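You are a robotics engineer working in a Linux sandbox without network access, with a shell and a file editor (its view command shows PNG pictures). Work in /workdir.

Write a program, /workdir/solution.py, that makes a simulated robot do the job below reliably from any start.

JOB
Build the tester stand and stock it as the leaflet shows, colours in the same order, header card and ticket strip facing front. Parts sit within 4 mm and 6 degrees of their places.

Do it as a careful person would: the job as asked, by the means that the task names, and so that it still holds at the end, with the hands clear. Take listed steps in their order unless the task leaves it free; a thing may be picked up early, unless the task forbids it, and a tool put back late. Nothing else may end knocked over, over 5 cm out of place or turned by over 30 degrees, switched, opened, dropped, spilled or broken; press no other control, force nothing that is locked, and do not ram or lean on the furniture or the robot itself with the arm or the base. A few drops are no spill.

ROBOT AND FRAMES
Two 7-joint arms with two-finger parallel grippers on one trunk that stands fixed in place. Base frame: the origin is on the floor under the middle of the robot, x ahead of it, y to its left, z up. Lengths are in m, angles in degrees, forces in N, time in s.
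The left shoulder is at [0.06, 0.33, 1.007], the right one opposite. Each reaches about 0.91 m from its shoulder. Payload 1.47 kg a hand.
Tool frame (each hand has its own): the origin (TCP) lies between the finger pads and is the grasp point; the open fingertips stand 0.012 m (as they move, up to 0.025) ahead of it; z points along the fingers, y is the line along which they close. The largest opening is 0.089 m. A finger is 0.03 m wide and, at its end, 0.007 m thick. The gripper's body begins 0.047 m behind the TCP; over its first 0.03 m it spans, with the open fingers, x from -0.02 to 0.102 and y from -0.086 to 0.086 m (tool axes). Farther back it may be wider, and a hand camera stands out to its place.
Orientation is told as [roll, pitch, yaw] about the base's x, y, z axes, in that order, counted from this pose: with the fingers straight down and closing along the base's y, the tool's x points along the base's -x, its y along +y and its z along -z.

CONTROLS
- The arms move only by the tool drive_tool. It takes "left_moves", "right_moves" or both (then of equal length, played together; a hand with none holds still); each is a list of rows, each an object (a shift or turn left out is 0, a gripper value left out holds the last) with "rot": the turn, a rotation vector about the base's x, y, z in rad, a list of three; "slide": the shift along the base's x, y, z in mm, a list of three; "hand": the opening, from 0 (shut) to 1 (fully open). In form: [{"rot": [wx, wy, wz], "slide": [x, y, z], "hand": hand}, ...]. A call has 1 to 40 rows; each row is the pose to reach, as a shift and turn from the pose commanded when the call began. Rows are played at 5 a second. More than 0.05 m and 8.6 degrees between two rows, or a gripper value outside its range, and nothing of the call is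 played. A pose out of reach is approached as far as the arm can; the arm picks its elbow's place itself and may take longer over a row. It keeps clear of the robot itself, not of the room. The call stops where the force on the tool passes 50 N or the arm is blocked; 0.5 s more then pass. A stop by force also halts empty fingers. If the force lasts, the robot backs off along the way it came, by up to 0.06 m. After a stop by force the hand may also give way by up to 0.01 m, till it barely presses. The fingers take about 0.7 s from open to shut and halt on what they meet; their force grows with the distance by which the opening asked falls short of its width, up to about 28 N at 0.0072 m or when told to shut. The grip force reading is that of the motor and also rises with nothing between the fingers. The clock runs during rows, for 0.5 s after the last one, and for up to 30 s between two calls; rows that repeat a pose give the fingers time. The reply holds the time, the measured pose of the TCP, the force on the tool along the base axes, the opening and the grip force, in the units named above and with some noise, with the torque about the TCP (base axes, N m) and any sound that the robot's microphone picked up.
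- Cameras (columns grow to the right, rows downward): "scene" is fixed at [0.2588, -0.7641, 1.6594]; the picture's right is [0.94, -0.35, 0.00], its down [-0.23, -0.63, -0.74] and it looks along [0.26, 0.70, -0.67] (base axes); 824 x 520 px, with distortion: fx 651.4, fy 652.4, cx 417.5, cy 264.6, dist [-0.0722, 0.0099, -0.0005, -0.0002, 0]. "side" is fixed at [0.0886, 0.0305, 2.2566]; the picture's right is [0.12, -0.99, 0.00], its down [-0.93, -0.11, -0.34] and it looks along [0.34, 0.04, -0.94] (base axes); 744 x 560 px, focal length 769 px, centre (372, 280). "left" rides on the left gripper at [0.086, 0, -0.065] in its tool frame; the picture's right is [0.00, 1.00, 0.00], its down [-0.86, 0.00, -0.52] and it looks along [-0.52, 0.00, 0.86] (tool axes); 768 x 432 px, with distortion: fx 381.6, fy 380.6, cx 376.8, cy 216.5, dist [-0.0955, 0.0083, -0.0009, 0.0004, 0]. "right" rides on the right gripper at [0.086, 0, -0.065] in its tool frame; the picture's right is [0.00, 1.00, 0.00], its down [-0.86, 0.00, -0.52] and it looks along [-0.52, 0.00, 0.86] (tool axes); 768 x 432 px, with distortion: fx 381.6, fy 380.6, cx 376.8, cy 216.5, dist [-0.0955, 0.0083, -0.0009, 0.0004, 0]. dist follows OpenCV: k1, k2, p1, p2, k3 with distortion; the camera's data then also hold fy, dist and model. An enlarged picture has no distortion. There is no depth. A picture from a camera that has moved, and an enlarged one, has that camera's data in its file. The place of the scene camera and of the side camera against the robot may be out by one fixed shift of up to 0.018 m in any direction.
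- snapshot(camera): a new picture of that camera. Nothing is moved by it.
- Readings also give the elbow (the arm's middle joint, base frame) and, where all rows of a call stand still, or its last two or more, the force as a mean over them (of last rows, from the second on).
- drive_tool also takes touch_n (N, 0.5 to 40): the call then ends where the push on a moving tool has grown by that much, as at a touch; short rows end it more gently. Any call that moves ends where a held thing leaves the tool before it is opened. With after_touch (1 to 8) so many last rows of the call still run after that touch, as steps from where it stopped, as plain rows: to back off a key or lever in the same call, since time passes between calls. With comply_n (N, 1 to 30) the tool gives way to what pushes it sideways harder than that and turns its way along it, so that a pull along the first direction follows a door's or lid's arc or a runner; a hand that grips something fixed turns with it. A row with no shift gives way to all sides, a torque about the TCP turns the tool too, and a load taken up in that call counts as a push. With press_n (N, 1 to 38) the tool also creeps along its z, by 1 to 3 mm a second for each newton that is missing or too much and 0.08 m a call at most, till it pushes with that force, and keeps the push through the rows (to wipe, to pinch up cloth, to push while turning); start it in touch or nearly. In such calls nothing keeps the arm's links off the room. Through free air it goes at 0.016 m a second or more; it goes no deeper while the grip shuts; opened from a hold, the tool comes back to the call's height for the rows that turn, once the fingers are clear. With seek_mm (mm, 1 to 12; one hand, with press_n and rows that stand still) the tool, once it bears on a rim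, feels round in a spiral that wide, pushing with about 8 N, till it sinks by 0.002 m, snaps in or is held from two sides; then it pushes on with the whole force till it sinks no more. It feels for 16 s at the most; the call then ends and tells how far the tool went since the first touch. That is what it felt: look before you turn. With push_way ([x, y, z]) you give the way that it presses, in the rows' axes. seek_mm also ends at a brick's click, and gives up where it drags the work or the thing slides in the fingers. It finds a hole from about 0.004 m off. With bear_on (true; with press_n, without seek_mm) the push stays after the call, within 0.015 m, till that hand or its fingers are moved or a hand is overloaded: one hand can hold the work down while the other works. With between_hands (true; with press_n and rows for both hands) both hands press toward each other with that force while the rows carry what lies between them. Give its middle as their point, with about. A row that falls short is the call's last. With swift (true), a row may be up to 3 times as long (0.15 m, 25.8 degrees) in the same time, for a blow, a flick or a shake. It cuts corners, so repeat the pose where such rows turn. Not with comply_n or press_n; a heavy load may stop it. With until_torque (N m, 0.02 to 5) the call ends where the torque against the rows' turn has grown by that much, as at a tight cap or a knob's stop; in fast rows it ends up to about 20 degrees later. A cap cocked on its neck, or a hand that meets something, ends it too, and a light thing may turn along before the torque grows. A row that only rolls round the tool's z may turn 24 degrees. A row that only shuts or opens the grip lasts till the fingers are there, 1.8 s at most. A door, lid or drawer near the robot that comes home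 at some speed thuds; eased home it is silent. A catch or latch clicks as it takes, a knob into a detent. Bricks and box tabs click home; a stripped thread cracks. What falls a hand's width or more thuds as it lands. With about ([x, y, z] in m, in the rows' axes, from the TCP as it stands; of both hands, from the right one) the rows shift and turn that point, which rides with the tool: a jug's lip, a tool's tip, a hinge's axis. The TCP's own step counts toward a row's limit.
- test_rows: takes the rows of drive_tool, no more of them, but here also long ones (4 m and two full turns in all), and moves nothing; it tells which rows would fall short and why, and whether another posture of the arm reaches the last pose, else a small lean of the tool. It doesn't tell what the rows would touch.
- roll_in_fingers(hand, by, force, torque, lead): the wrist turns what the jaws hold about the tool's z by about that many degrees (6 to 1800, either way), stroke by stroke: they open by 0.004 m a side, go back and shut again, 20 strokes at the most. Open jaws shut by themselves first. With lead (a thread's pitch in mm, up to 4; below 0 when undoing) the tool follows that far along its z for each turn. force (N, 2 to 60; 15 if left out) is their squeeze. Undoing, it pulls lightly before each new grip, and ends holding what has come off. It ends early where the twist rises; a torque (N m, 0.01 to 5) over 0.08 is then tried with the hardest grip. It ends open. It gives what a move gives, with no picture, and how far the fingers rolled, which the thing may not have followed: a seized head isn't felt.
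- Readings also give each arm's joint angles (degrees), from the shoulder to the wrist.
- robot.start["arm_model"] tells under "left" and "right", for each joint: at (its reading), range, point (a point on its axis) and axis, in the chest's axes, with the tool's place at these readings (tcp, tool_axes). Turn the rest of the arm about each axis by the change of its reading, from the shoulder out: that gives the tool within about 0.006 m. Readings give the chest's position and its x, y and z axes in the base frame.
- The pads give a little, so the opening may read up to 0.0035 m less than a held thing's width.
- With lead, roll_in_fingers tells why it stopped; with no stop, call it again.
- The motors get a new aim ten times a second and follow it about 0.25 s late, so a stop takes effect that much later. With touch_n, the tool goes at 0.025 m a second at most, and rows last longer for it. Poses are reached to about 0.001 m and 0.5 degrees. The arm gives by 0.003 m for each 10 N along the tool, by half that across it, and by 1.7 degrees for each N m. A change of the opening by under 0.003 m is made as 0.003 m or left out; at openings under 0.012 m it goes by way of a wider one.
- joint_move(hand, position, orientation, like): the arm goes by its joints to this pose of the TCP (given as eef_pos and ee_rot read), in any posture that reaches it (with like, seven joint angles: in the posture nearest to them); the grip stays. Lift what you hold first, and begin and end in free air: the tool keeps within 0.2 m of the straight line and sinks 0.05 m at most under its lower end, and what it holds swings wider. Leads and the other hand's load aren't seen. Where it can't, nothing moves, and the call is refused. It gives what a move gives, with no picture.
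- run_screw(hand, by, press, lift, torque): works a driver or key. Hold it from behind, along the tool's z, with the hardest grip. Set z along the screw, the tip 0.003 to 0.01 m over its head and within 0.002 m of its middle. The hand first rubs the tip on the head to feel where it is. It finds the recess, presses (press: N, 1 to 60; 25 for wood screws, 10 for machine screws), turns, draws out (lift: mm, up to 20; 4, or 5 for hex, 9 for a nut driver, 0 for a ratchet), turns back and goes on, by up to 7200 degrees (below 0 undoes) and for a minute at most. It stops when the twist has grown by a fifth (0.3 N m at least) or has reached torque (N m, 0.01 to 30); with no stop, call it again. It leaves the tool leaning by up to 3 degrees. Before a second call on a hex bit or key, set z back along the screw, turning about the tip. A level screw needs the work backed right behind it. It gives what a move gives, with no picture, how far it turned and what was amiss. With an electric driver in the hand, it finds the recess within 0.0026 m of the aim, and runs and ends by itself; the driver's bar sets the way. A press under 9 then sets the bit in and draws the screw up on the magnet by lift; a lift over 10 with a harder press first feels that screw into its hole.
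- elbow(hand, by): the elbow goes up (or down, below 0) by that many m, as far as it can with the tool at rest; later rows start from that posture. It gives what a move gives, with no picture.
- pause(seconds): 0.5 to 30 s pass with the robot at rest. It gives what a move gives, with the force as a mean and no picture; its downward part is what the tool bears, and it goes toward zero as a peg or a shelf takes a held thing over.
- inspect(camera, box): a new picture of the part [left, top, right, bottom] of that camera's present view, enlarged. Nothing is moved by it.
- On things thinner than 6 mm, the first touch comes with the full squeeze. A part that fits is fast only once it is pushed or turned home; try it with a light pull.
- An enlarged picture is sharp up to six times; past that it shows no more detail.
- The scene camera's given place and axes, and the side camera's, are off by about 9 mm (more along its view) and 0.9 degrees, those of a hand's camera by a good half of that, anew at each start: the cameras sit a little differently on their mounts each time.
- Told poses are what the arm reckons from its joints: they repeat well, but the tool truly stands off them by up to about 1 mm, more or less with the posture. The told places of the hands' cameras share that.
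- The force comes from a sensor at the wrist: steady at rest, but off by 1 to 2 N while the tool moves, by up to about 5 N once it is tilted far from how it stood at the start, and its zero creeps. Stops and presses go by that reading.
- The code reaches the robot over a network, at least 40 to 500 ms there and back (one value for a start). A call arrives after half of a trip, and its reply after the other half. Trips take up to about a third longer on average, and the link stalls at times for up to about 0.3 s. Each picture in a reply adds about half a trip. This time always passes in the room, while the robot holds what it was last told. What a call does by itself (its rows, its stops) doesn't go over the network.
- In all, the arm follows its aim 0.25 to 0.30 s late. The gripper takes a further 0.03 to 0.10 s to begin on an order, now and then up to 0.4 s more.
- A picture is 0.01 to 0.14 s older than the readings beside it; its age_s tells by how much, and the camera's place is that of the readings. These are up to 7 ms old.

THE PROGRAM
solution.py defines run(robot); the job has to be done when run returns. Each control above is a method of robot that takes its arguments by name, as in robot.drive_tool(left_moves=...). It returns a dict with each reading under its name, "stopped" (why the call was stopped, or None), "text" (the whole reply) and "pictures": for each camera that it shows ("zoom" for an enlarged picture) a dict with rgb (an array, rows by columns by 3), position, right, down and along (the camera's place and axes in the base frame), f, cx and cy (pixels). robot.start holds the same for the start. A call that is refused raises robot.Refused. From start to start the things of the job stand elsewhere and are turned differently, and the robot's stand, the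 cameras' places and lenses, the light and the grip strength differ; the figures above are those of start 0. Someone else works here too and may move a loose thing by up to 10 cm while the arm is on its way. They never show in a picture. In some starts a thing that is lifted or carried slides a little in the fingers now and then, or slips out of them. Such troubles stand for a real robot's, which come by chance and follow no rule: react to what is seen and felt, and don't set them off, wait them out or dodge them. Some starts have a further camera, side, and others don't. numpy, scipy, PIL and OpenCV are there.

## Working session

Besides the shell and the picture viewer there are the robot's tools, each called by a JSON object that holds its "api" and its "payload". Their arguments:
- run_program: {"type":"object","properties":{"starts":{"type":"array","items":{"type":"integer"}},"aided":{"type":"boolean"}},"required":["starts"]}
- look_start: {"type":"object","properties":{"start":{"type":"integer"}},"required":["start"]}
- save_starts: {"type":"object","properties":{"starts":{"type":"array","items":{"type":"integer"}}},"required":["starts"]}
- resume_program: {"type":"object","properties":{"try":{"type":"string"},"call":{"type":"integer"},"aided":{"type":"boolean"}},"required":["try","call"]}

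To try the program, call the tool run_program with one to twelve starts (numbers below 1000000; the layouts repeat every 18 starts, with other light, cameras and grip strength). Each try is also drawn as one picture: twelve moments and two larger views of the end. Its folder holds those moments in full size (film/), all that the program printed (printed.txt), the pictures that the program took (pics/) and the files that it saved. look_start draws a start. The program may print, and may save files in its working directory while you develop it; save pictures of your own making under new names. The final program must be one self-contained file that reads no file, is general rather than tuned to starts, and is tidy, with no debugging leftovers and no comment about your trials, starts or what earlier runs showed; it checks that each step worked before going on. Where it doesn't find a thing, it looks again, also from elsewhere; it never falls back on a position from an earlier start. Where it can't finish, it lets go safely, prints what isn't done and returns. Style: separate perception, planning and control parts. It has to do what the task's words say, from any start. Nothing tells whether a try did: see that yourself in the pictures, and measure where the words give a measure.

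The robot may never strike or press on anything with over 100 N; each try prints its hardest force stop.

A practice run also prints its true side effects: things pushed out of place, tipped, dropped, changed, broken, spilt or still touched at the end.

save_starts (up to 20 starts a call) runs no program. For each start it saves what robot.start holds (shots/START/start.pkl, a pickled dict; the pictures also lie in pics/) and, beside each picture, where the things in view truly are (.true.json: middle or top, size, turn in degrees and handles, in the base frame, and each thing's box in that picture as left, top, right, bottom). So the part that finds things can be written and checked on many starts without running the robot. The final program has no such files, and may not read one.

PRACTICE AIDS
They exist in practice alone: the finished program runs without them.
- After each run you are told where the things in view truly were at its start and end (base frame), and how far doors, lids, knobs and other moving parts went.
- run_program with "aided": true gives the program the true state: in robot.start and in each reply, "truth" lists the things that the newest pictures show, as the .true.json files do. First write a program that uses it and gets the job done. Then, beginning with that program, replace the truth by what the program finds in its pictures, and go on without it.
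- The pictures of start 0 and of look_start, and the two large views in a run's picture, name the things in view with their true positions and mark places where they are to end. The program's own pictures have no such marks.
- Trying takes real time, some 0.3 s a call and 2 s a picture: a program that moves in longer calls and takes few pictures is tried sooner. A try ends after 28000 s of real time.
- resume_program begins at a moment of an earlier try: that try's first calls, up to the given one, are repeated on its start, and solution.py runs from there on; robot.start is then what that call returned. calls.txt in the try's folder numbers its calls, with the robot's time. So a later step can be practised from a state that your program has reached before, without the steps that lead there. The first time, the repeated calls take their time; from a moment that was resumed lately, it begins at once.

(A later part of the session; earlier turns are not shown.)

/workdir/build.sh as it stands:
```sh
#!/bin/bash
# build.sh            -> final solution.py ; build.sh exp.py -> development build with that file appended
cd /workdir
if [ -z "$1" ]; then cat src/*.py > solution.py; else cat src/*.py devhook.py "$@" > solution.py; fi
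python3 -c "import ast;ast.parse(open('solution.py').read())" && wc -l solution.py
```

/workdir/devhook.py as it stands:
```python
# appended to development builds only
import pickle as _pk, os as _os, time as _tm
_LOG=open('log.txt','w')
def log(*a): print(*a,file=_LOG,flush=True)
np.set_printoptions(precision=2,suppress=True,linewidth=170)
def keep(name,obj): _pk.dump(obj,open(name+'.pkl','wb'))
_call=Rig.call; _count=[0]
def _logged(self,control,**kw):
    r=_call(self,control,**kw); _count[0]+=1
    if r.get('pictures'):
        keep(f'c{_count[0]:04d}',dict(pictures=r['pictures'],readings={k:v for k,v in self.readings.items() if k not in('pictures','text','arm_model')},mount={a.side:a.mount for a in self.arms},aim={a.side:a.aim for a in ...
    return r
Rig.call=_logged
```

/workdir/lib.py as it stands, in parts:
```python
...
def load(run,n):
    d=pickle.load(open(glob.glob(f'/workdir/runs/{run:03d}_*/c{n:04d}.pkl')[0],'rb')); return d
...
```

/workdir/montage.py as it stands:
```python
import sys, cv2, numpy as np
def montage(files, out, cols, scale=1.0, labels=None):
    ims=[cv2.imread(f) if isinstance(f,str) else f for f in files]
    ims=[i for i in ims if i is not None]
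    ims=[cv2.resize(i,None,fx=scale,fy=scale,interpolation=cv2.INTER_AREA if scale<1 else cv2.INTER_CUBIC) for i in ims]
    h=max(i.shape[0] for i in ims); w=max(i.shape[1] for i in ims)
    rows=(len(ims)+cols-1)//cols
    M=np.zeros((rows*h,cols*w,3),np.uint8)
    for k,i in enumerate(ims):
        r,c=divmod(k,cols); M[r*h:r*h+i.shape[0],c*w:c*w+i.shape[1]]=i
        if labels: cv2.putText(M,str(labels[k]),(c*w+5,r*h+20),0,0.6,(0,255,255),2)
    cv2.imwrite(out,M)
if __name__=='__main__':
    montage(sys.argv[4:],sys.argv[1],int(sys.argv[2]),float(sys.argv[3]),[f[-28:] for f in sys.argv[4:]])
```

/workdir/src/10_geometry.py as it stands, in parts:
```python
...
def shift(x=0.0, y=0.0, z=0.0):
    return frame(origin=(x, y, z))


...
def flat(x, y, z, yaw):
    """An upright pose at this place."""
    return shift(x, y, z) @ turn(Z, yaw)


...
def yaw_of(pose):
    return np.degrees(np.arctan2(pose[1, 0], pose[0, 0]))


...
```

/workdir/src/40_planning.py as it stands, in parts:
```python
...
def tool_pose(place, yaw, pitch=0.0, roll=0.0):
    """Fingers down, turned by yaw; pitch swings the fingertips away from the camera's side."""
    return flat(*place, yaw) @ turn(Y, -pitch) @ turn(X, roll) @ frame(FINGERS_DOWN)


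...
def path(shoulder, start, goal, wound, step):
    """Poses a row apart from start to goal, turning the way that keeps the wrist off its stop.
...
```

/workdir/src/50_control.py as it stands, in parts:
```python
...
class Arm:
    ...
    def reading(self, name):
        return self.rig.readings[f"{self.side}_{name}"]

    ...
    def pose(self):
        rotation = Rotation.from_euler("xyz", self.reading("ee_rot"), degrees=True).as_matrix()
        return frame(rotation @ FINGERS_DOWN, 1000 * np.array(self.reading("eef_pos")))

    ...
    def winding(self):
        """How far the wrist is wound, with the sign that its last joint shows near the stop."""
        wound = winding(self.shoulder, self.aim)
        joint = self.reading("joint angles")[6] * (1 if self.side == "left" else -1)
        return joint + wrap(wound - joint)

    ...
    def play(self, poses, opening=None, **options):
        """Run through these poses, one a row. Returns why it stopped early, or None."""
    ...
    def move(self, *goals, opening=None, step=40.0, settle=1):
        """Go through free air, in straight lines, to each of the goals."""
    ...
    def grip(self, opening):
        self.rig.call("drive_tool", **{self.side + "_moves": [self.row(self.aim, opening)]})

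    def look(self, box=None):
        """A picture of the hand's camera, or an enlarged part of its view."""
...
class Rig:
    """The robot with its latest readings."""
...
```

```bash
cd /workdir && ls runs/*/pics | head -100; python3 - <<'E'
import json,glob
for s in range(18):
    T={}
    for f in glob.glob(f'shots/{s}/pics/*.true.json'):
        for t in json.load(open(f))['things']:
            T[(t['name'],round(t['centre'][1],2))]=t
    g=lambda n:[ (int(t['centre'][0]*1000),int(t['centre'][1]*1000),int(t['yaw'])) for k,t in T.items() if n in k[0]]
    print(s,'pl',g('plinth'),'hd',g('header'),'ri',g('riser'),'st',g('strip'),'loose',[(k[0][0]+k[0].split()[-1][:2],int(t['centre'][0]*1000),int(t['centre'][1]*1000)) for k,t in T.items() if ('balm' in k[0] or 'bottle' in k[0]) and t['foot_top_z'][0]<0.7455])
E
```

```text
runs/002_start0/pics:
000_left.json
000_left.png
000_right.json
000_right.png
000_scene.json
000_scene.png
000_side.json
000_side.png
001_zoom.json
001_zoom.png
003_left.json
003_left.png
004_zoom.json
004_zoom.png
006_left.json
006_left.png
009_left.json
009_left.png

runs/003_start0/pics:
000_left.json
000_left.png
000_right.json
000_right.png
000_scene.json
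000_scene.png
000_side.json
000_side.png
002_left.json
002_left.png
003_zoom.json
003_zoom.png
004_zoom.json
004_zoom.png
005_zoom.json
005_zoom.png
006_zoom.json
006_zoom.png
007_zoom.json
007_zoom.png
008_zoom.json
008_zoom.png
009_zoom.json
009_zoom.png
010_zoom.json
010_zoom.png
014_left.json
014_left.png
015_zoom.json
015_zoom.png
016_zoom.json
016_zoom.png
020_left.json
020_left.png
021_zoom.json
021_zoom.png
022_zoom.json
022_zoom.png
024_left.json
024_left.png
027_left.json
027_left.png

runs/004_start13/pics:
000_left.json
000_left.png
000_right.json
000_right.png
000_scene.json
000_scene.png
000_side.json
000_side.png
002_left.json
002_left.png
005_left.json
005_left.png
007_left.json
007_left.png
008_zoom.json
008_zoom.png
009_zoom.json
009_zoom.png
012_left.json
012_left.png
014_left.json
014_left.png
025_side.json
025_side.png
028_side.json
028_side.png
032_side.json
032_side.png
035_side.json
035_side.png

runs/005_start13/pics:
000_left.json
000_left.png
000_right.json
0 pl [(645, 160, 31)] hd [(781, 441, -91)] ri [(551, 443, -91)] st [(576, -125, -90)] loose [('rbo', 579, -289), ('yba', 604, -242), ('bba', 682, -283)]
1 pl [(610, 63, -76)] hd [(769, 352, -90)] ri [(540, 352, -90)] st [(570, -219, -89)] loose [('rbo', 573, -306), ('yba', 562, -383), ('bba', 577, -115)]
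2 pl [(623, -19, 9)] hd [(811, 247, -89)] ri [(582, 242, -89)] st [(626, -325, -90)] loose [('yba', 650, -484), ('gbo', 703, -477), ('gba', 609, -424), ('bba', 651, -392)]
3 pl [(569, 90, 175)] hd [(782, 348, -89)] ri [(439, 319, 74)] st [(576, -225, -90)] loose [('yba', 572, -319), ('gba', 593, -381), ('bbo', 644, -373), ('bba', 595, -119)]
4 pl [(616, 59, -2)] hd [(769, 352, -90)] ri [(415, 393, 114)] st [(576, -225, -90)] loose [('rba', 582, -130), ('yba', 561, -341), ('bba', 712, -385)]
5 pl [(692, 7, -165)] hd [(825, 297, -87)] ri [(596, 283, -87)] st [(626, -275, -90)] loose [('rba', 655, -190), ('yba', 621, -373), ('gbo', 655, -436), ('gba', 606, -164), ('bba', 708, -433)]
6 pl [(571, 157, -147)] hd [(769, 452, -90)] ri [(540, 452, -90)] st [(576, -125, -90)] loose [('rba', 561, -238), ('bba', 660, -284)]
7 pl [(560, 68, -137)] hd [(772, 353, -91)] ri [(542, 358, -91)] st [(576, -225, -90)] loose [('rbo', 688, -391), ('rba', 566, -120), ('yba', 618, -389), ('bba', 605, -246)]
8 pl [(557, 72, 147)] hd [(769, 352, -90)] ri [(540, 352, -90)] st [(575, -210, -92)] loose [('rba', 625, -383), ('yba', 563, -377), ('gba', 586, -125)]
9 pl [(584, 24, 14)] hd [(771, 345, -90)] ri [(542, 345, -90)] st [(576, -225, -90)] loose [('rba', 629, -367), ('ybo', 702, -381), ('yba', 604, -322), ('gba', 584, -139)]
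10 pl [(609, -47, -34)] hd [(826, 243, -91)] ri [(597, 249, -91)] st [(626, -325, -90)] loose [('yba', 691, -470), ('bba', 640, -222)]
11 pl [(605, 59, -29)] hd [(769, 352, -90)] ri [(540, 352, -90)] st [(576, -225, -90)] loose [('rba', 601, -365), ('yba', 606, -195), ('bbo', 565, -321), ('bba', 646, -391)]
12 pl [(612, 62, -38)] hd [(769, 352, -90)] ri [(540, 352, -90)] st [(576, -225, -90)] loose [('yba', 705, -373), ('gba', 558, -336)]
13 pl [(608, 168, -93)] hd [(769, 452, -90)] ri [(425, 460, -104)] st [(576, -125, -90)] loose [('yba', 708, -287), ('bba', 625, -284)]
14 pl [(574, 66, 165)] hd [(769, 352, -90)] ri [(540, 352, -90)] st [(576, -225, -90)] loose [('yba', 563, -389), ('gba', 590, -121), ('bbo', 635, -392), ('bba', 599, -310)]
15 pl [(618, 34, 177)] hd [(769, 352, -90)] ri [(540, 352, -90)] st [(576, -225, -90)] loose [('rbo', 715, -388), ('rba', 559, -315), ('yba', 673, -392), ('gba', 602, -127)]
16 pl [(635, 71, 8)] hd [(772, 383, -91)] ri [(413, 465, 83)] st [(576, -175, -90)] loose [('rbo', 722, -333), ('rba', 584, -333), ('yba', 599, -89), ('bbo', 647, -339), ('bba', 561, -65)]
17 pl [(618, -23, -156)] hd [(819, 252, -90)] ri [(590, 252, -90)] st [(626, -325, -90)] loose [('yba', 672, -465), ('gbo', 735, -485), ('bba', 637, -237)]
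```

View /workdir/runs/002_start0/pics/004_zoom.png

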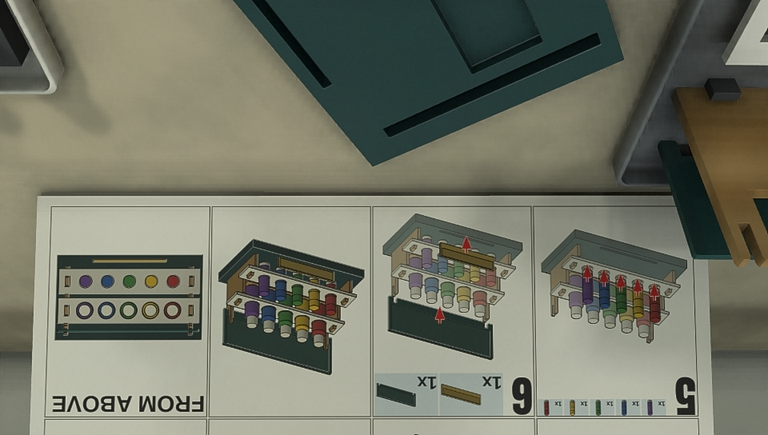

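```bash
cd /workdir && python3 montage.py view/m1.png 3 0.6 runs/003_start0/pics/0{02_left,03_zoom,04_zoom,05_zoom,06_zoom,07_zoom,08_zoom,09_zoom,10_zoom}.png
```

```text
(no output)
```

View /workdir/view/m1.png

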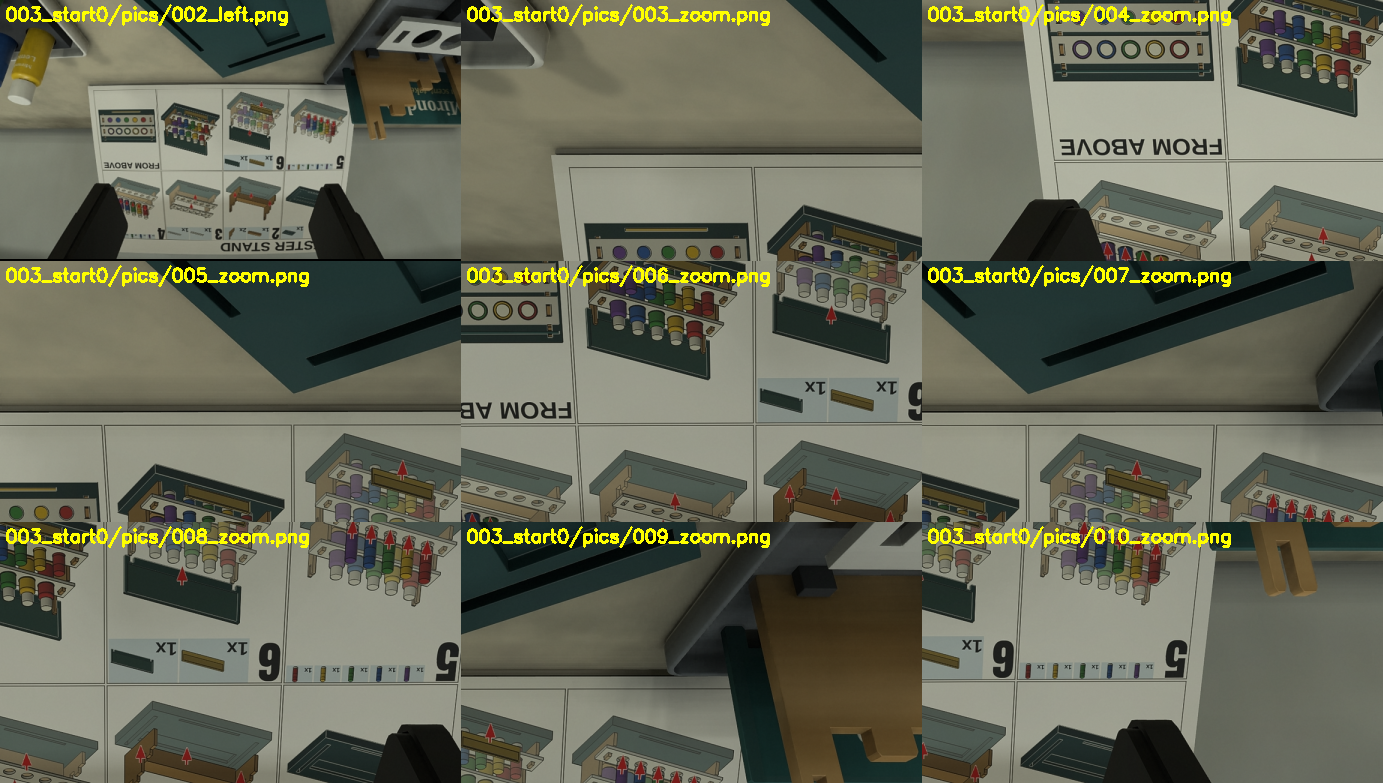

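```bash
cd /workdir && cat >> devhook.py <<'E'
def truth(rig,name=None):
    T=rig.readings.get('truth') or []
    if isinstance(T,dict): T=T.get('things',[])
    return [t for t in T if name is None or name in t['name']]
def tpose(t): 
    c=1000*np.array(t['centre']); return flat(c[0],c[1],1000*t['foot_top_z'][0],t['yaw'])
def say(arm,tag=''):
    r=arm.rig.readings
    log(tag,'t',r['t'],arm.side,'pos',arm.pose[:3,3],'rot',arm.reading('ee_rot'),'err',arm.pose[:3,3]-arm.aim[:3,3],'w %.1f'%arm.opening,'gf',arm.reading('gripper_force'),'F',arm.force,'T',arm.reading('torque'),'stop',r.get('stopped'))
E
cat > exp.py <<'E'
def run(robot):
    rig=Rig(robot); L,R=rig.arms
    log(robot.start.keys())
    P=tpose(truth(rig,'plinth')[0]); S=tpose(truth(rig,'small-hole')[0])
    def down(arm,goal,n=4,step=3):
        poses,_=path(arm.shoulder,arm.aim,goal,arm.winding(),step)
        s=arm.play(poses+[goal],touch_n=n); say(arm,'down'); log(rig.readings['text'][-400:]); return s
    # plinth with right arm
    yaw=yaw_of(P)
    G=lambda z,pose=P: pose@tool_pose((0,22,z),180)
    R.move(G(160),opening=12); say(R); R.look()
    R.move(G(18+25+8)); say(R)
    down(R,G(18+25-10),3,1)
    z=R.pose[2,3]-740; log('touch z',z-25)
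    R.move(G(z+1.0)); say(R)
    R.grip(30); say(R,'open'); R.look()
    site=flat(450,-40,740,-90)
    g=lambda pose: G(z+1.0,pose)
    mid=flat(450,-40,740,yaw)
    for goal in (g(mid),g(site)):
        poses,_=path(R.shoulder,R.aim,goal,R.winding(),15)
        R.play(poses+[goal]); say(R,'drag')
    R.grip(14); say(R)
    R.move(G(160,site)); R.look(); log(truth(rig,'plinth'))
    # slot depth cannot be touched; top of plinth
    R.move(site@tool_pose((0,-25,18+25+8),180),opening=12)
    down(R,site@tool_pose((0,-25,18+25-5),180),3,1); log('top z',R.pose[2,3]-765)
    R.move(G(160,site)); R.move(tool_pose((400,-300,950),90))
    R.move(tool_pose((400,-300,740+25+8),90))
    down(R,tool_pose((400,-300,740+25-5),90),3,1); log('table z',R.pose[2,3]-765)
    R.move(tool_pose((400,-300,950),90))
    # tray
    T=lambda x,y,z: S@shift(0,0,-20)@tool_pose((x,y,z),180)
    L.move(T(-108,-97,160),opening=24); v=L.look(); say(L)
    L.move(T(-108,-97,25+25)); L.look()
    down(L,T(-108,-97,25+7),3,2)
    L.grip(0); say(L,'pinch'); L.look()
    down(L,shift(-60,0,0)@L.aim,12,3)
    L.grip(24); L.move(shift(0,0,120)@L.aim); L.look(); log(truth(rig,'header'))
E
./build.sh exp.py
```

```text
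623 solution.py
```

{"api": "run_program", "payload": {"starts": [10], "aided": true}}

```text
start 10: the program crashed; ended at 25 s after 12 calls; force stops 0; side effects: show plinth is still touched; picture: runs/008_start10/film.png
truly, at the start (base frame, m): stand plinth middle [0.609, -0.047, 0.749], turned -34.0 degrees; stand side middle [0.79, 0.31, 0.8], turned -91.0 degrees; stand side middle [0.787, 0.178, 0.8], turned -91.0 degrees; riser block middle [0.597, 0.249, 0.76], turned -91.0 degrees; small-hole shelf middle [0.663, 0.247, 0.763], turned -91.0 degrees; large-hole shelf middle [0.734, 0.246, 0.763], turned -91.0 degrees; header card middle [0.826, 0.243, 0.784], turned -91.0 degrees; ticket strip middle [0.626, -0.325, 0.76], turned -90.0 degrees; red tester bottle middle [0.746, -0.373, 0.789], turned -90.0 degrees; red lip balm middle [0.684, -0.277, 0.78], turned -90.0 degrees; yellow tester bottle middle [0.746, -0.229, 0.789], turned -90.0 degrees; yellow lip balm middle [0.691, -0.47, 0.774], turned 124.0 degrees; green tester bottle middle [0.746, -0.421, 0.789], turned -90.0 degrees; green lip balm middle [0.684, -0.229, 0.78], turned -90.0 degrees; blue tester bottle middle [0.746, -0.277, 0.789], turned -90.0 degrees; blue lip balm middle [0.64, -0.222, 0.778], turned 66.0 degrees
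truly, at the end (base frame, m): stand plinth middle [0.606, -0.047, 0.749], turned -34.0 degrees; stand side middle [0.79, 0.31, 0.8], turned -91.0 degrees; stand side middle [0.787, 0.178, 0.8], turned -91.0 degrees; riser block middle [0.597, 0.249, 0.76], turned -91.0 degrees; small-hole shelf middle [0.663, 0.247, 0.763], turned -91.0 degrees; large-hole shelf middle [0.734, 0.246, 0.763], turned -91.0 degrees; header card middle [0.826, 0.243, 0.784], turned -91.0 degrees; ticket strip middle [0.626, -0.325, 0.76], turned -90.0 degrees; red tester bottle middle [0.746, -0.373, 0.789], turned -90.0 degrees; red lip balm middle [0.684, -0.277, 0.78], turned -90.0 degrees; yellow tester bottle middle [0.746, -0.229, 0.789], turned -90.0 degrees; yellow lip balm middle [0.691, -0.47, 0.774], turned 124.0 degrees; green tester bottle middle [0.746, -0.421, 0.789], turned -90.0 degrees; green lip balm middle [0.684, -0.229, 0.78], turned -90.0 degrees; blue tester bottle middle [0.746, -0.277, 0.789], turned -90.0 degrees; blue lip balm middle [0.64, -0.222, 0.778], turned 66.0 degrees
Traceback (most recent call last):
  File "solution.py", line 608, in run
    R.move(G(160,site)); R.look(); log(truth(rig,'plinth'))
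    ~~~~~~^^^^^^^^^^^^^
  File "solution.py", line 530, in move
    raise Trouble(f"the {self.side} arm was stopped: {stopped}")
<run_path>.Trouble: the right arm was stopped: fell short
```

```bash
cd /workdir && cat runs/008*/log.txt; cat runs/008*/calls.txt | cut -c1-200
```

```text
dict_keys(['stopped', 'text', 't', 'left_eef_pos', 'left_ee_rot', 'left_wrist_force', 'left_torque', 'left_width', 'left_gripper_force', 'left_joint angles', 'left_elbow', 'right_eef_pos', 'right_ee_rot', 'right_wrist_force', 'right_torque', 'right_width', 'right_gripper_force', 'right_joint angles', 'right_elbow', 'chest position', 'chest axes', 'truth', 'pictures', 'arm_model'])
 t 7.2 right pos [621.3 -28.3 900.3] rot [0.1, 0.0, 146.1] err [-0.    0.46  0.3 ] w 12.4 gf 0.1 F [ 0.3  0.1 -0.1] T [-0.03, 0.04, -0.01] stop None
 t 8.9 right pos [621.3 -28.3 790.5] rot [0.2, -0.1, 146.2] err [-0.    0.46 -0.5 ] w 12.4 gf 0.0 F [-0.2  0.  -0.1] T [0.0, -0.03, 0.0] stop None
down t 12.9 right pos [621.3 -27.9 777.2] rot [0.1, 0.0, 146.2] err [0. 0. 0.] w 12.4 gf 0.1 F [-0.4 -0.5  0.3] T [0.03, -0.02, -0.01] stop stopped in row 17 (right hand): the force on the tool changed by as much as was asked; the commanded pose now lies on the row's line, as far along as the tool got
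127.1, 80.0, -49.9, 64.8, 87.4]
right_elbow: [0.3331, -0.32, 1.126]
right joints allow a turn about the tool's z of: [90.0, -270.0]
chest position: [-0.0001, 0.0001, 1.0068]
chest axes: [[1.0, 0.0, 0.0], [0.0, 1.0, 0.0], [0.0, 0.0, 1.0]]
stopped in row 17 (right hand): the force on the tool changed by as much as was asked; the commanded pose now lies on the row's line, as far along as the tool got
touch z 12.200000000000045
 t 14.0 right pos [621.5 -29.  778.1] rot [0.1, 0.0, 146.2] err [ 0.2  -0.24 -0.1 ] w 12.4 gf 0.1 F [-0.1 -0.2  0.1] T [0.02, -0.01, 0.0] stop None
open t 15.1 right pos [621.5 -29.3 777. ] rot [0.1, -0.1, 145.8] err [ 0.2  -0.54 -1.2 ] w 30.0 gf 0.1 F [-0.1  0.4 -1.8] T [-0.02, -0.06, 0.03] stop None
drag t 17.9 right pos [509.3 -24.3 782.7] rot [-0.5, 0.2, 145.6] err [0. 0. 0.] w 30.0 gf 0.8 F [ 4.2 -2.5  8.9] T [0.03, -0.02, -0.01] stop None
drag t 18.8 right pos [509.3 -24.3 782.7] rot [-0.5, 0.2, 145.6] err [0. 0. 0.] w 30.0 gf 0.5 F [ 4.4 -2.5  9. ] T [0.02, 0.02, -0.01] stop None
 t 24.5 right pos [506.9 -25.4 783.2] rot [0.0, 0.1, 145.9] err [-2.4 -1.1  0.5] w 14.8 gf 2.1 F [ 0.4 -5.5 11.7] T [-0.14, 0.11, 0.04] stop None
1 4.9 s drive_tool
2 7.2 s drive_tool
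3 7.3 s snapshot
4 8.9 s drive_tool
5 12.9 s drive_tool
6 14.0 s drive_tool
7 15.1 s drive_tool
8 15.3 s snapshot
9 17.9 s drive_tool
10 18.8 s drive_tool
11 24.5 s drive_tool
12 25.4 s drive_tool
```

View /workdir/runs/008_start10/film.png

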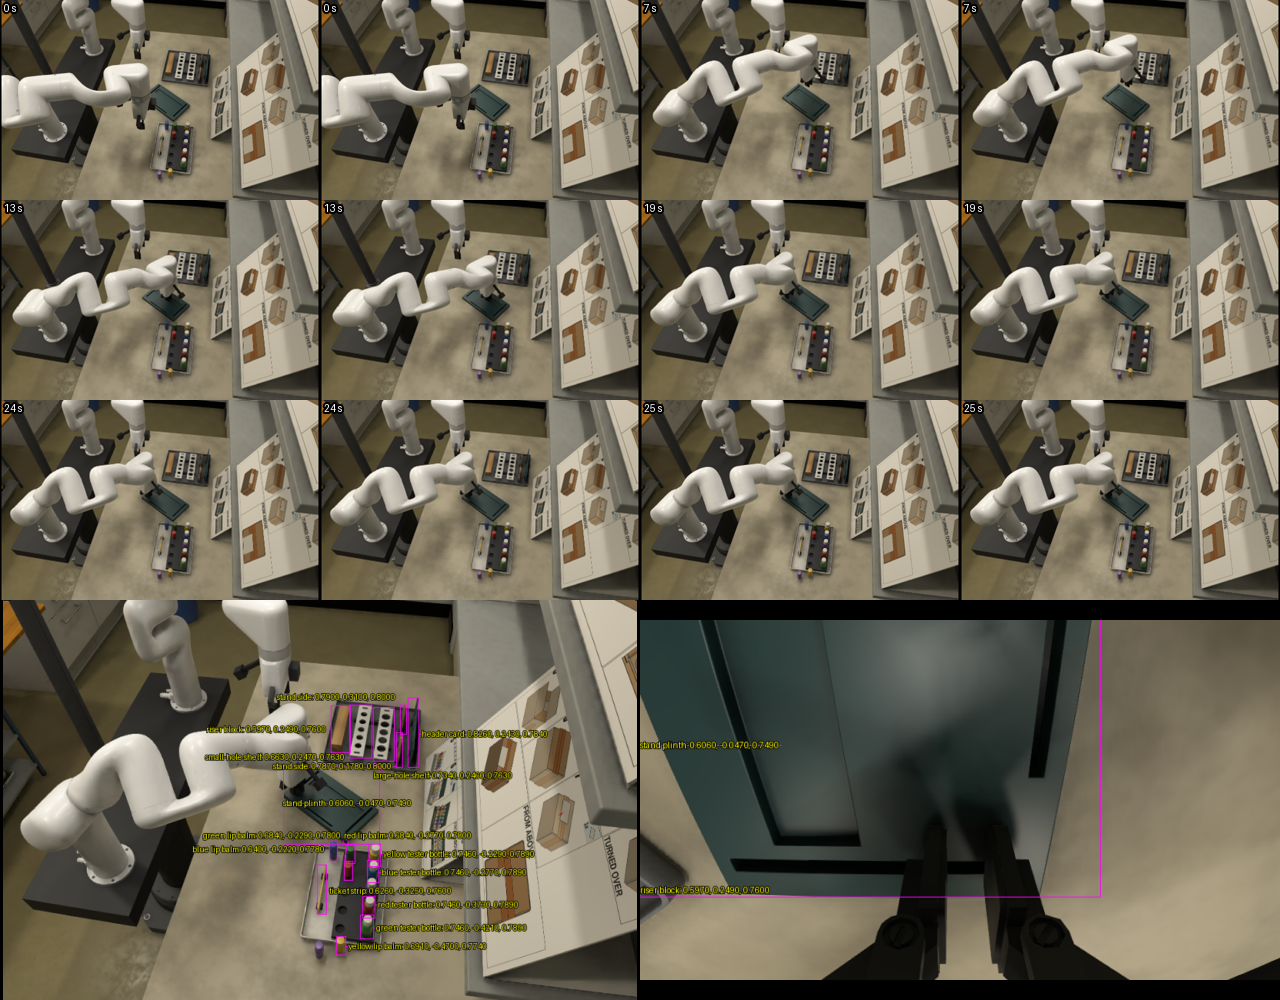

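```bash
cd /workdir && ls runs/008*/pics runs/008*/film; python3 montage.py view/m1.png 2 1 runs/008*/pics/003_right.png runs/008*/pics/008_right.png
```

```text
runs/008_start10/film:
00_0s.png
01_0s.png
02_7s.png
03_7s.png
04_13s.png
05_13s.png
06_19s.png
07_19s.png
08_24s.png
09_24s.png
10_25s.png
11_25s.png

runs/008_start10/pics:
000_left.json
000_left.png
000_right.json
000_right.png
000_scene.json
000_scene.png
000_side.json
000_side.png
004_right.json
004_right.png
010_right.json
010_right.png[ WARN:0@0.006] global loadsave.cpp:275 findDecoder imread_('runs/008*/pics/003_right.png'): can't open/read file: check file path/integrity
[ WARN:0@0.006] global loadsave.cpp:275 findDecoder imread_('runs/008*/pics/008_right.png'): can't open/read file: check file path/integrity
Traceback (most recent call last):
  File "/workdir/montage.py", line 14, in <module>
    montage(sys.argv[4:],sys.argv[1],int(sys.argv[2]),float(sys.argv[3]),[f[-28:] for f in sys.argv[4:]])
    ~~~~~~~^^^^^^^^^^^^^^^^^^^^^^^^^^^^^^^^^^^^^^^^^^^^^^^^^^^^^^^^^^^^^^^^^^^^^^^^^^^^^^^^^^^^^^^^^^^^^^
  File "/workdir/montage.py", line 6, in montage
    h=max(i.shape[0] for i in ims); w=max(i.shape[1] for i in ims)
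ValueError: max() iterable argument is empty
```

View /workdir/view/m1.png

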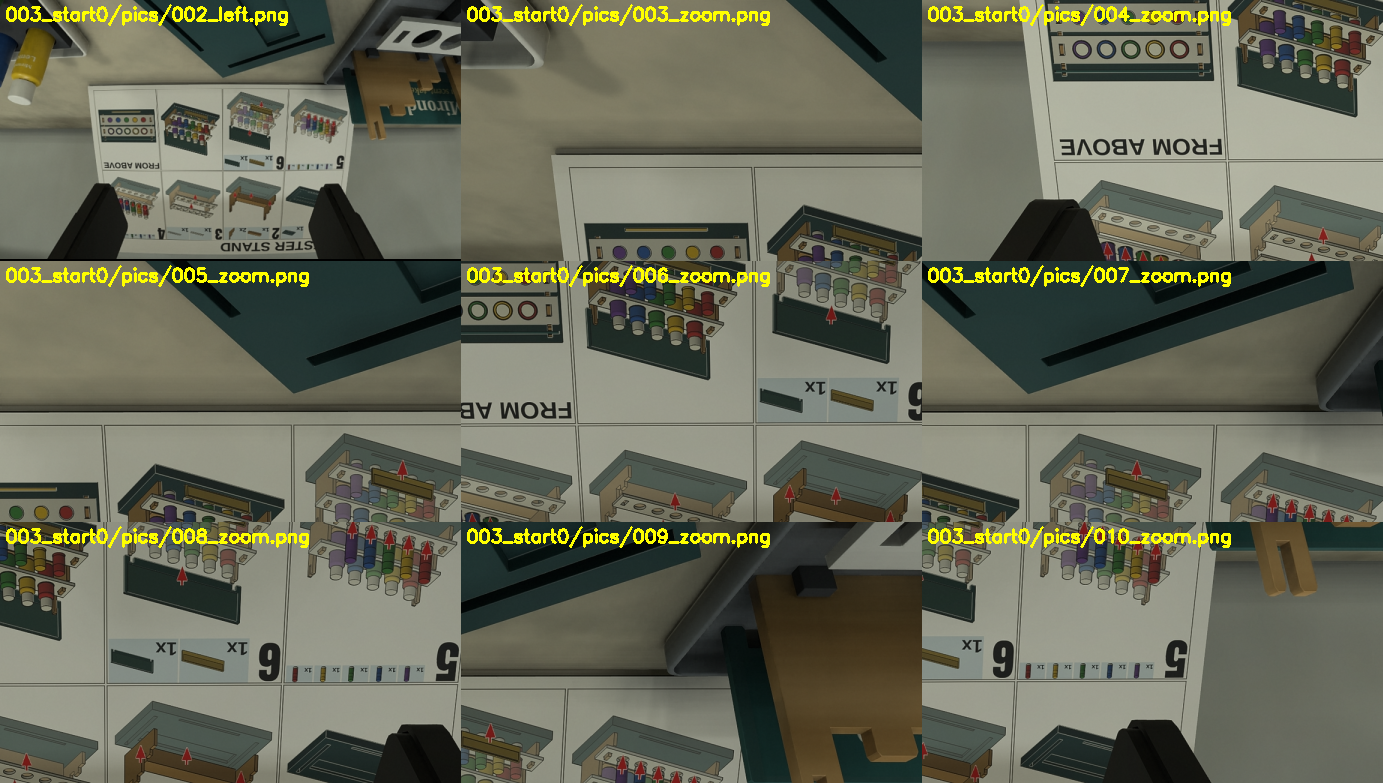

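```bash
cd /workdir && python3 montage.py view/m1.png 2 1 runs/008*/pics/004_right.png runs/008*/pics/010_right.png
```

```text
(no output)
```

View /workdir/view/m1.png

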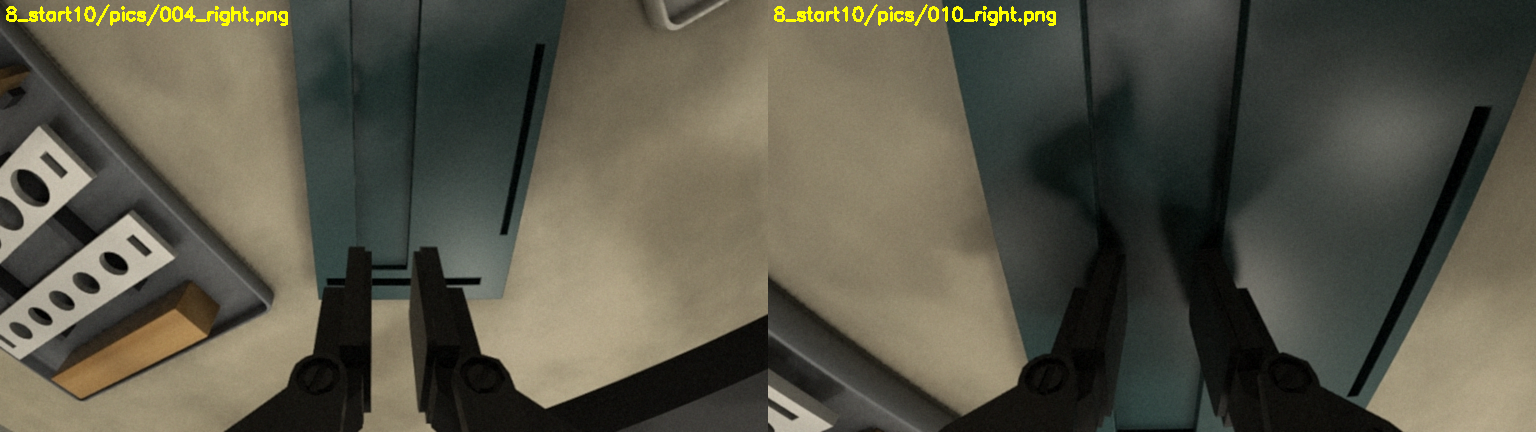

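```bash
cd /workdir && python3 - <<'E'
s=open('exp.py').read()
s=s.replace("tool_pose((0,22,z),180)","tool_pose((0,54.9,z),180)").replace("R.move(G(160),opening=12)","R.move(G(160),opening=42)")
s=s.replace("R.move(G(z+1.0)); say(R)\n    R.grip(30)","R.move(G(z+1.5)); say(R)\n    R.grip(0)").replace("G(z+1.0,pose)","G(z+1.5,pose)").replace("R.grip(14)","R.grip(42)")
s=s.replace("R.move(site@tool_pose((0,-25,18+25+8),180),opening=12)","R.move(site@tool_pose((0,-25,18+25+8),180),opening=22)").replace("log(rig.readings['text'][-400:]);","")
open('exp.py','w').write(s)
E
./build.sh exp.py
```

```text
623 solution.py
```

{"api": "run_program", "payload": {"starts": [10], "aided": true}}

```text
start 10: the program crashed; ended at 23 s after 12 calls; force stops 0; side effects: none; picture: runs/009_start10/film.png
truly, at the start (base frame, m): stand plinth middle [0.609, -0.047, 0.749], turned -34.0 degrees; stand side middle [0.79, 0.31, 0.8], turned -91.0 degrees; stand side middle [0.787, 0.178, 0.8], turned -91.0 degrees; riser block middle [0.597, 0.249, 0.76], turned -91.0 degrees; small-hole shelf middle [0.663, 0.247, 0.763], turned -91.0 degrees; large-hole shelf middle [0.734, 0.246, 0.763], turned -91.0 degrees; header card middle [0.826, 0.243, 0.784], turned -91.0 degrees; ticket strip middle [0.626, -0.325, 0.76], turned -90.0 degrees; red tester bottle middle [0.746, -0.373, 0.789], turned -90.0 degrees; red lip balm middle [0.684, -0.277, 0.78], turned -90.0 degrees; yellow tester bottle middle [0.746, -0.229, 0.789], turned -90.0 degrees; yellow lip balm middle [0.691, -0.47, 0.774], turned 124.0 degrees; green tester bottle middle [0.746, -0.421, 0.789], turned -90.0 degrees; green lip balm middle [0.684, -0.229, 0.78], turned -90.0 degrees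; blue tester bottle middle [0.746, -0.277, 0.789], turned -90.0 degrees; blue lip balm middle [0.64, -0.222, 0.778], turned 66.0 degrees
truly, at the end (base frame, m): stand plinth middle [0.45, -0.041, 0.749], turned -89.0 degrees; stand side middle [0.79, 0.31, 0.8], turned -91.0 degrees; stand side middle [0.787, 0.178, 0.8], turned -91.0 degrees; riser block middle [0.597, 0.249, 0.76], turned -91.0 degrees; small-hole shelf middle [0.663, 0.247, 0.763], turned -91.0 degrees; large-hole shelf middle [0.734, 0.246, 0.763], turned -91.0 degrees; header card middle [0.826, 0.243, 0.784], turned -91.0 degrees; ticket strip middle [0.626, -0.325, 0.76], turned -90.0 degrees; red tester bottle middle [0.746, -0.373, 0.789], turned -90.0 degrees; red lip balm middle [0.684, -0.277, 0.78], turned -90.0 degrees; yellow tester bottle middle [0.746, -0.229, 0.789], turned -90.0 degrees; yellow lip balm middle [0.691, -0.47, 0.774], turned 124.0 degrees; green tester bottle middle [0.746, -0.421, 0.789], turned -90.0 degrees; green lip balm middle [0.684, -0.229, 0.78], turned -90.0 degrees; blue tester bottle middle [0.746, -0.277, 0.789], turned -90.0 degrees; blue lip balm middle [0.64, -0.222, 0.778], turned 66.0 degrees
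Traceback (most recent call last):
  File "solution.py", line 608, in run
    R.move(G(160,site)); R.look(); log(truth(rig,'plinth'))
    ~~~~~~^^^^^^^^^^^^^
  File "solution.py", line 530, in move
    raise Trouble(f"the {self.side} arm was stopped: {stopped}")
<run_path>.Trouble: the right arm was stopped: fell short
```

```bash
cd /workdir && cat runs/009*/log.txt | cut -c1-250
```

```text
dict_keys(['stopped', 'text', 't', 'left_eef_pos', 'left_ee_rot', 'left_wrist_force', 'left_torque', 'left_width', 'left_gripper_force', 'left_joint angles', 'left_elbow', 'right_eef_pos', 'right_ee_rot', 'right_wrist_force', 'right_torque', 'right_w
 t 7.2 right pos [639.5  -1.1 900. ] rot [-0.1, -0.1, 145.8] err [-0.2   0.39  0.  ] w 42.0 gf 0.1 F [ 0.2 -0.4 -0.1] T [0.03, 0.03, -0.01] stop None
 t 8.9 right pos [639.8  -1.2 791. ] rot [-0.1, 0.0, 145.9] err [0.1  0.29 0.  ] w 42.0 gf 0.1 F [ 0.2  0.  -0.2] T [0.0, 0.03, 0.0] stop None
down t 13.3 right pos [639.7  -1.4 775.5] rot [-0.1, 0.0, 145.9] err [0. 0. 0.] w 42.0 gf 0.1 F [ 0.1 -0.3  0.4] T [-0.01, 0.03, 0.0] stop stopped in row 19 (right hand): the force on the tool changed by as much as was asked; the commanded pose now l
touch z 10.5
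 t 14.4 right pos [639.6  -1.2 777.3] rot [-0.1, 0.0, 145.9] err [-0.1   0.29  0.3 ] w 42.0 gf 0.2 F [ 0.  -0.3 -0.2] T [0.03, -0.01, 0.0] stop None
open t 15.5 right pos [639.5  -1.3 777.4] rot [-0.1, 0.0, 146.1] err [-0.2   0.19  0.4 ] w 30.4 gf 20.8 F [-0.5 -0.5 -0.1] T [-0.04, 0.0, 0.03] stop None
drag t 18.2 right pos [523.    3.6 777.4] rot [-0.2, 0.1, 146.2] err [0. 0. 0.] w 30.4 gf 21.2 F [ 3.6 -0.6  0.4] T [-0.23, 0.27, 0.23] stop None
drag t 20.7 right pos [504.5 -39.8 777.4] rot [-0.1, 0.1, 90.7] err [-0.4  0.2  0.4] w 30.4 gf 20.7 F [0.1 0.7 1.8] T [-0.07, -0.2, 0.49] stop None
 t 21.8 right pos [504.3 -39.9 776.7] rot [-0.1, 0.1, 89.7] err [-0.6  0.1 -0.3] w 42.0 gf 0.0 F [ 0.3 -0.3  0.3] T [0.03, 0.05, 0.01] stop None
```

```bash
cd /workdir && python3 - <<'E'
s=open('devhook.py').read()
s=s.replace("""    r=_call(self,control,**kw); _count[0]+=1
""","""    r=_call(self,control,**kw); _count[0]+=1
    if control not in('snapshot','inspect'):
        print('#',_count[0],control,{k:(len(v),v[-1]) if k.endswith('moves') else v for k,v in kw.items()},file=_RAW); print(r['text'].split('truth')[0][:1500],file=_RAW,flush=True)
""").replace("_LOG=open('log.txt','w')","_LOG=open('log.txt','w'); _RAW=open('raw.txt','w')")
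open('devhook.py','w').write(s)
E
./build.sh exp.py
```

```text
625 solution.py
```

{"api": "run_program", "payload": {"starts": [10], "aided": true}}

```text
start 10: the program crashed; ended at 23 s after 12 calls; force stops 0; side effects: none; picture: runs/010_start10/film.png
truly, at the start (base frame, m): stand plinth middle [0.609, -0.047, 0.749], turned -34.0 degrees; stand side middle [0.79, 0.31, 0.8], turned -91.0 degrees; stand side middle [0.787, 0.178, 0.8], turned -91.0 degrees; riser block middle [0.597, 0.249, 0.76], turned -91.0 degrees; small-hole shelf middle [0.663, 0.247, 0.763], turned -91.0 degrees; large-hole shelf middle [0.734, 0.246, 0.763], turned -91.0 degrees; header card middle [0.826, 0.243, 0.784], turned -91.0 degrees; ticket strip middle [0.626, -0.325, 0.76], turned -90.0 degrees; red tester bottle middle [0.746, -0.373, 0.789], turned -90.0 degrees; red lip balm middle [0.684, -0.277, 0.78], turned -90.0 degrees; yellow tester bottle middle [0.746, -0.229, 0.789], turned -90.0 degrees; yellow lip balm middle [0.691, -0.47, 0.774], turned 124.0 degrees; green tester bottle middle [0.746, -0.421, 0.789], turned -90.0 degrees; green lip balm middle [0.684, -0.229, 0.78], turned -90.0 degrees; blue tester bottle middle [0.746, -0.277, 0.789], turned -90.0 degrees; blue lip balm middle [0.64, -0.222, 0.778], turned 66.0 degrees
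truly, at the end (base frame, m): stand plinth middle [0.45, -0.041, 0.749], turned -89.0 degrees; stand side middle [0.79, 0.31, 0.8], turned -91.0 degrees; stand side middle [0.787, 0.178, 0.8], turned -91.0 degrees; riser block middle [0.597, 0.249, 0.76], turned -91.0 degrees; small-hole shelf middle [0.663, 0.247, 0.763], turned -91.0 degrees; large-hole shelf middle [0.734, 0.246, 0.763], turned -91.0 degrees; header card middle [0.826, 0.243, 0.784], turned -91.0 degrees; ticket strip middle [0.626, -0.325, 0.76], turned -90.0 degrees; red tester bottle middle [0.746, -0.373, 0.789], turned -90.0 degrees; red lip balm middle [0.684, -0.277, 0.78], turned -90.0 degrees; yellow tester bottle middle [0.746, -0.229, 0.789], turned -90.0 degrees; yellow lip balm middle [0.691, -0.47, 0.774], turned 124.0 degrees; green tester bottle middle [0.746, -0.421, 0.789], turned -90.0 degrees; green lip balm middle [0.684, -0.229, 0.78], turned -90.0 degrees; blue tester bottle middle [0.746, -0.277, 0.789], turned -90.0 degrees; blue lip balm middle [0.64, -0.222, 0.778], turned 66.0 degrees
Traceback (most recent call last):
  File "solution.py", line 610, in run
    R.move(G(160,site)); R.look(); log(truth(rig,'plinth'))
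    ~~~~~~^^^^^^^^^^^^^
  File "solution.py", line 530, in move
    raise Trouble(f"the {self.side} arm was stopped: {stopped}")
<run_path>.Trouble: the right arm was stopped: fell short
```

```bash
cd /workdir && tail -n 75 runs/010*/raw.txt | grep -v left_ | cut -c1-400
```

```text
right_torque: [-0.23, 0.27, 0.23]
right_width: 0.0304
right_gripper_force: 21.2
right_joint angles: [160.1, -73.1, -101.3, 98.5, -74.7, 76.6, 109.0]
right_elbow: [0.3439, -0.378, 1.0819]
right hand out of reach, approached as far as the arm can: row 9 (row 9: the arm would meet the other arm; short by 0.013 m and 0.0 degrees)
right joints allow a turn about the tool's z of: [60.0, -280.0]
chest position: [0.0, 0.0001, 1.0068]
chest axes: [[1.0, 0.0, -0.0001], [0.0, 1.0, 0.0], [0.0001, 0.0, 1.0]]
# 10 drive_tool {'right_moves': (9, {'slide': [-18.100000000000023, -43.59999999999999, -0.39999999999997726], 'rot': [-0.00010885248921444377, 0.0040621713756854964, -0.9808767994862833]})}
t: 20.7
right_eef_pos: [0.5045, -0.0398, 0.7774]
right_ee_rot: [-0.1, 0.1, 90.7]
right_wrist_force: [0.1, 0.7, 1.8]
right_torque: [-0.07, -0.2, 0.49]
right_width: 0.0304
right_gripper_force: 20.7
right_joint angles: [151.6, -68.2, -102.2, 108.6, -72.4, 72.4, 164.4]
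right_elbow: [0.327, -0.416, 1.1061]
right joints allow a turn about the tool's z of: [10.0, -340.0]
chest position: [-0.0001, 0.0001, 1.0068]
chest axes: [[1.0, -0.0001, 0.0], [0.0001, 1.0, 0.0], [0.0, 0.0, 1.0]]
# 11 drive_tool {'right_moves': (1, {'slide': [0.0, 0.0, 0.0], 'rot': [0.0, 0.0, 0.0], 'hand': 0.47297297297297297})}
t: 21.8
right_eef_pos: [0.5043, -0.0399, 0.7767]
right_ee_rot: [-0.1, 0.1, 89.7]
right_wrist_force: [0.3, -0.3, 0.3]
right_mean force: [0.19, -0.11, 0.69]
right_torque: [0.03, 0.05, 0.01]
right_width: 0.042
right_gripper_force: 0.0
right_joint angles: [151.6, -68.1, -102.3, 108.6, -72.3, 72.3, 165.4]
right_elbow: [0.327, -0.416, 1.1061]
right joints allow a turn about the tool's z of: [10.0, -340.0]
chest position: [-0.0001, 0.0001, 1.0068]
chest axes: [[1.0, 0.0, 0.0], [0.0, 1.0, 0.0], [0.0, 0.0, 1.0]]
# 12 drive_tool {'right_moves': (5, {'slide': [0.0, 0.0, 123.0], 'rot': [0.0, 0.0, 0.0]})}
t: 22.9
right_eef_pos: [0.5047, -0.0394, 0.8143]
right_ee_rot: [0.1, 0.0, 89.7]
right_wrist_force: [0.0, -0.2, -0.3]
right_torque: [0.04, 0.0, -0.01]
right_width: 0.042
right_gripper_force: 0.0
right_joint angles: [150.6, -65.3, -98.6, 108.0, -68.3, 75.0, 164.1]
right_elbow: [0.3201, -0.4172, 1.1218]
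right hand out of reach, approached as far as the arm can: row 2 (row 2: the arm would meet the other arm; short by 0.024 m and 0.0 degrees)
right joints allow a turn about the tool's z of: [10.0, -340.0]
chest position: [-0.0001, 0.0001, 1.0068]
chest axes: [[1.0, 0.0, 0.0], [0.0, 1.0, 0.0], [0.0, 0.0, 1.0]]
```

```bash
cd /workdir && python3 - <<'E'
s=open('exp.py').read()
s=s.replace("    yaw=yaw_of(P)\n","    yaw=yaw_of(P)\n    L.move(tool_pose((380,480,1020),180))\n")
s=s.replace("log(truth(rig,'plinth'))","").replace("log(truth(rig,'header'))","")
open('exp.py','w').write(s)
E
./build.sh exp.py
```

```text
626 solution.py
```

{"api": "run_program", "payload": {"starts": [10], "aided": true}}

```text
start 10: the program ran to its end; ended at 63 s after 33 calls; force stops 0; side effects: none; picture: runs/011_start10/film.png
truly, at the start (base frame, m): stand plinth middle [0.609, -0.047, 0.749], turned -34.0 degrees; stand side middle [0.79, 0.31, 0.8], turned -91.0 degrees; stand side middle [0.787, 0.178, 0.8], turned -91.0 degrees; riser block middle [0.597, 0.249, 0.76], turned -91.0 degrees; small-hole shelf middle [0.663, 0.247, 0.763], turned -91.0 degrees; large-hole shelf middle [0.734, 0.246, 0.763], turned -91.0 degrees; header card middle [0.826, 0.243, 0.784], turned -91.0 degrees; ticket strip middle [0.626, -0.325, 0.76], turned -90.0 degrees; red tester bottle middle [0.746, -0.373, 0.789], turned -90.0 degrees; red lip balm middle [0.684, -0.277, 0.78], turned -90.0 degrees; yellow tester bottle middle [0.746, -0.229, 0.789], turned -90.0 degrees; yellow lip balm middle [0.691, -0.47, 0.774], turned 124.0 degrees; green tester bottle middle [0.746, -0.421, 0.789], turned -90.0 degrees; green lip balm middle [0.684, -0.229, 0.78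], turned -90.0 degrees; blue tester bottle middle [0.746, -0.277, 0.789], turned -90.0 degrees; blue lip balm middle [0.64, -0.222, 0.778], turned 66.0 degrees
truly, at the end (base frame, m): stand plinth middle [0.45, -0.04, 0.749], turned -89.0 degrees; stand side middle [0.733, 0.312, 0.8], turned -91.0 degrees; stand side middle [0.731, 0.181, 0.8], turned -91.0 degrees; riser block middle [0.539, 0.249, 0.76], turned -91.0 degrees; small-hole shelf middle [0.605, 0.248, 0.763], turned -91.0 degrees; large-hole shelf middle [0.677, 0.247, 0.763], turned -91.0 degrees; header card middle [0.765, 0.246, 0.784], turned -91.0 degrees; ticket strip middle [0.626, -0.325, 0.76], turned -90.0 degrees; red tester bottle middle [0.746, -0.373, 0.789], turned -90.0 degrees; red lip balm middle [0.684, -0.277, 0.78], turned -90.0 degrees; yellow tester bottle middle [0.746, -0.229, 0.789], turned -90.0 degrees; yellow lip balm middle [0.691, -0.47, 0.774], turned 124.0 degrees; green tester bottle middle [0.746, -0.421, 0.789], turned -90.0 degrees; green lip balm middle [0.684, -0.229, 0.78], turned -90.0 degrees; blue tester bottle middle [0.746, -0.277, 0.789], turned -90.0 degrees; blue lip balm middle [0.64, -0.222, 0.778], turned 66.0 degrees
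```

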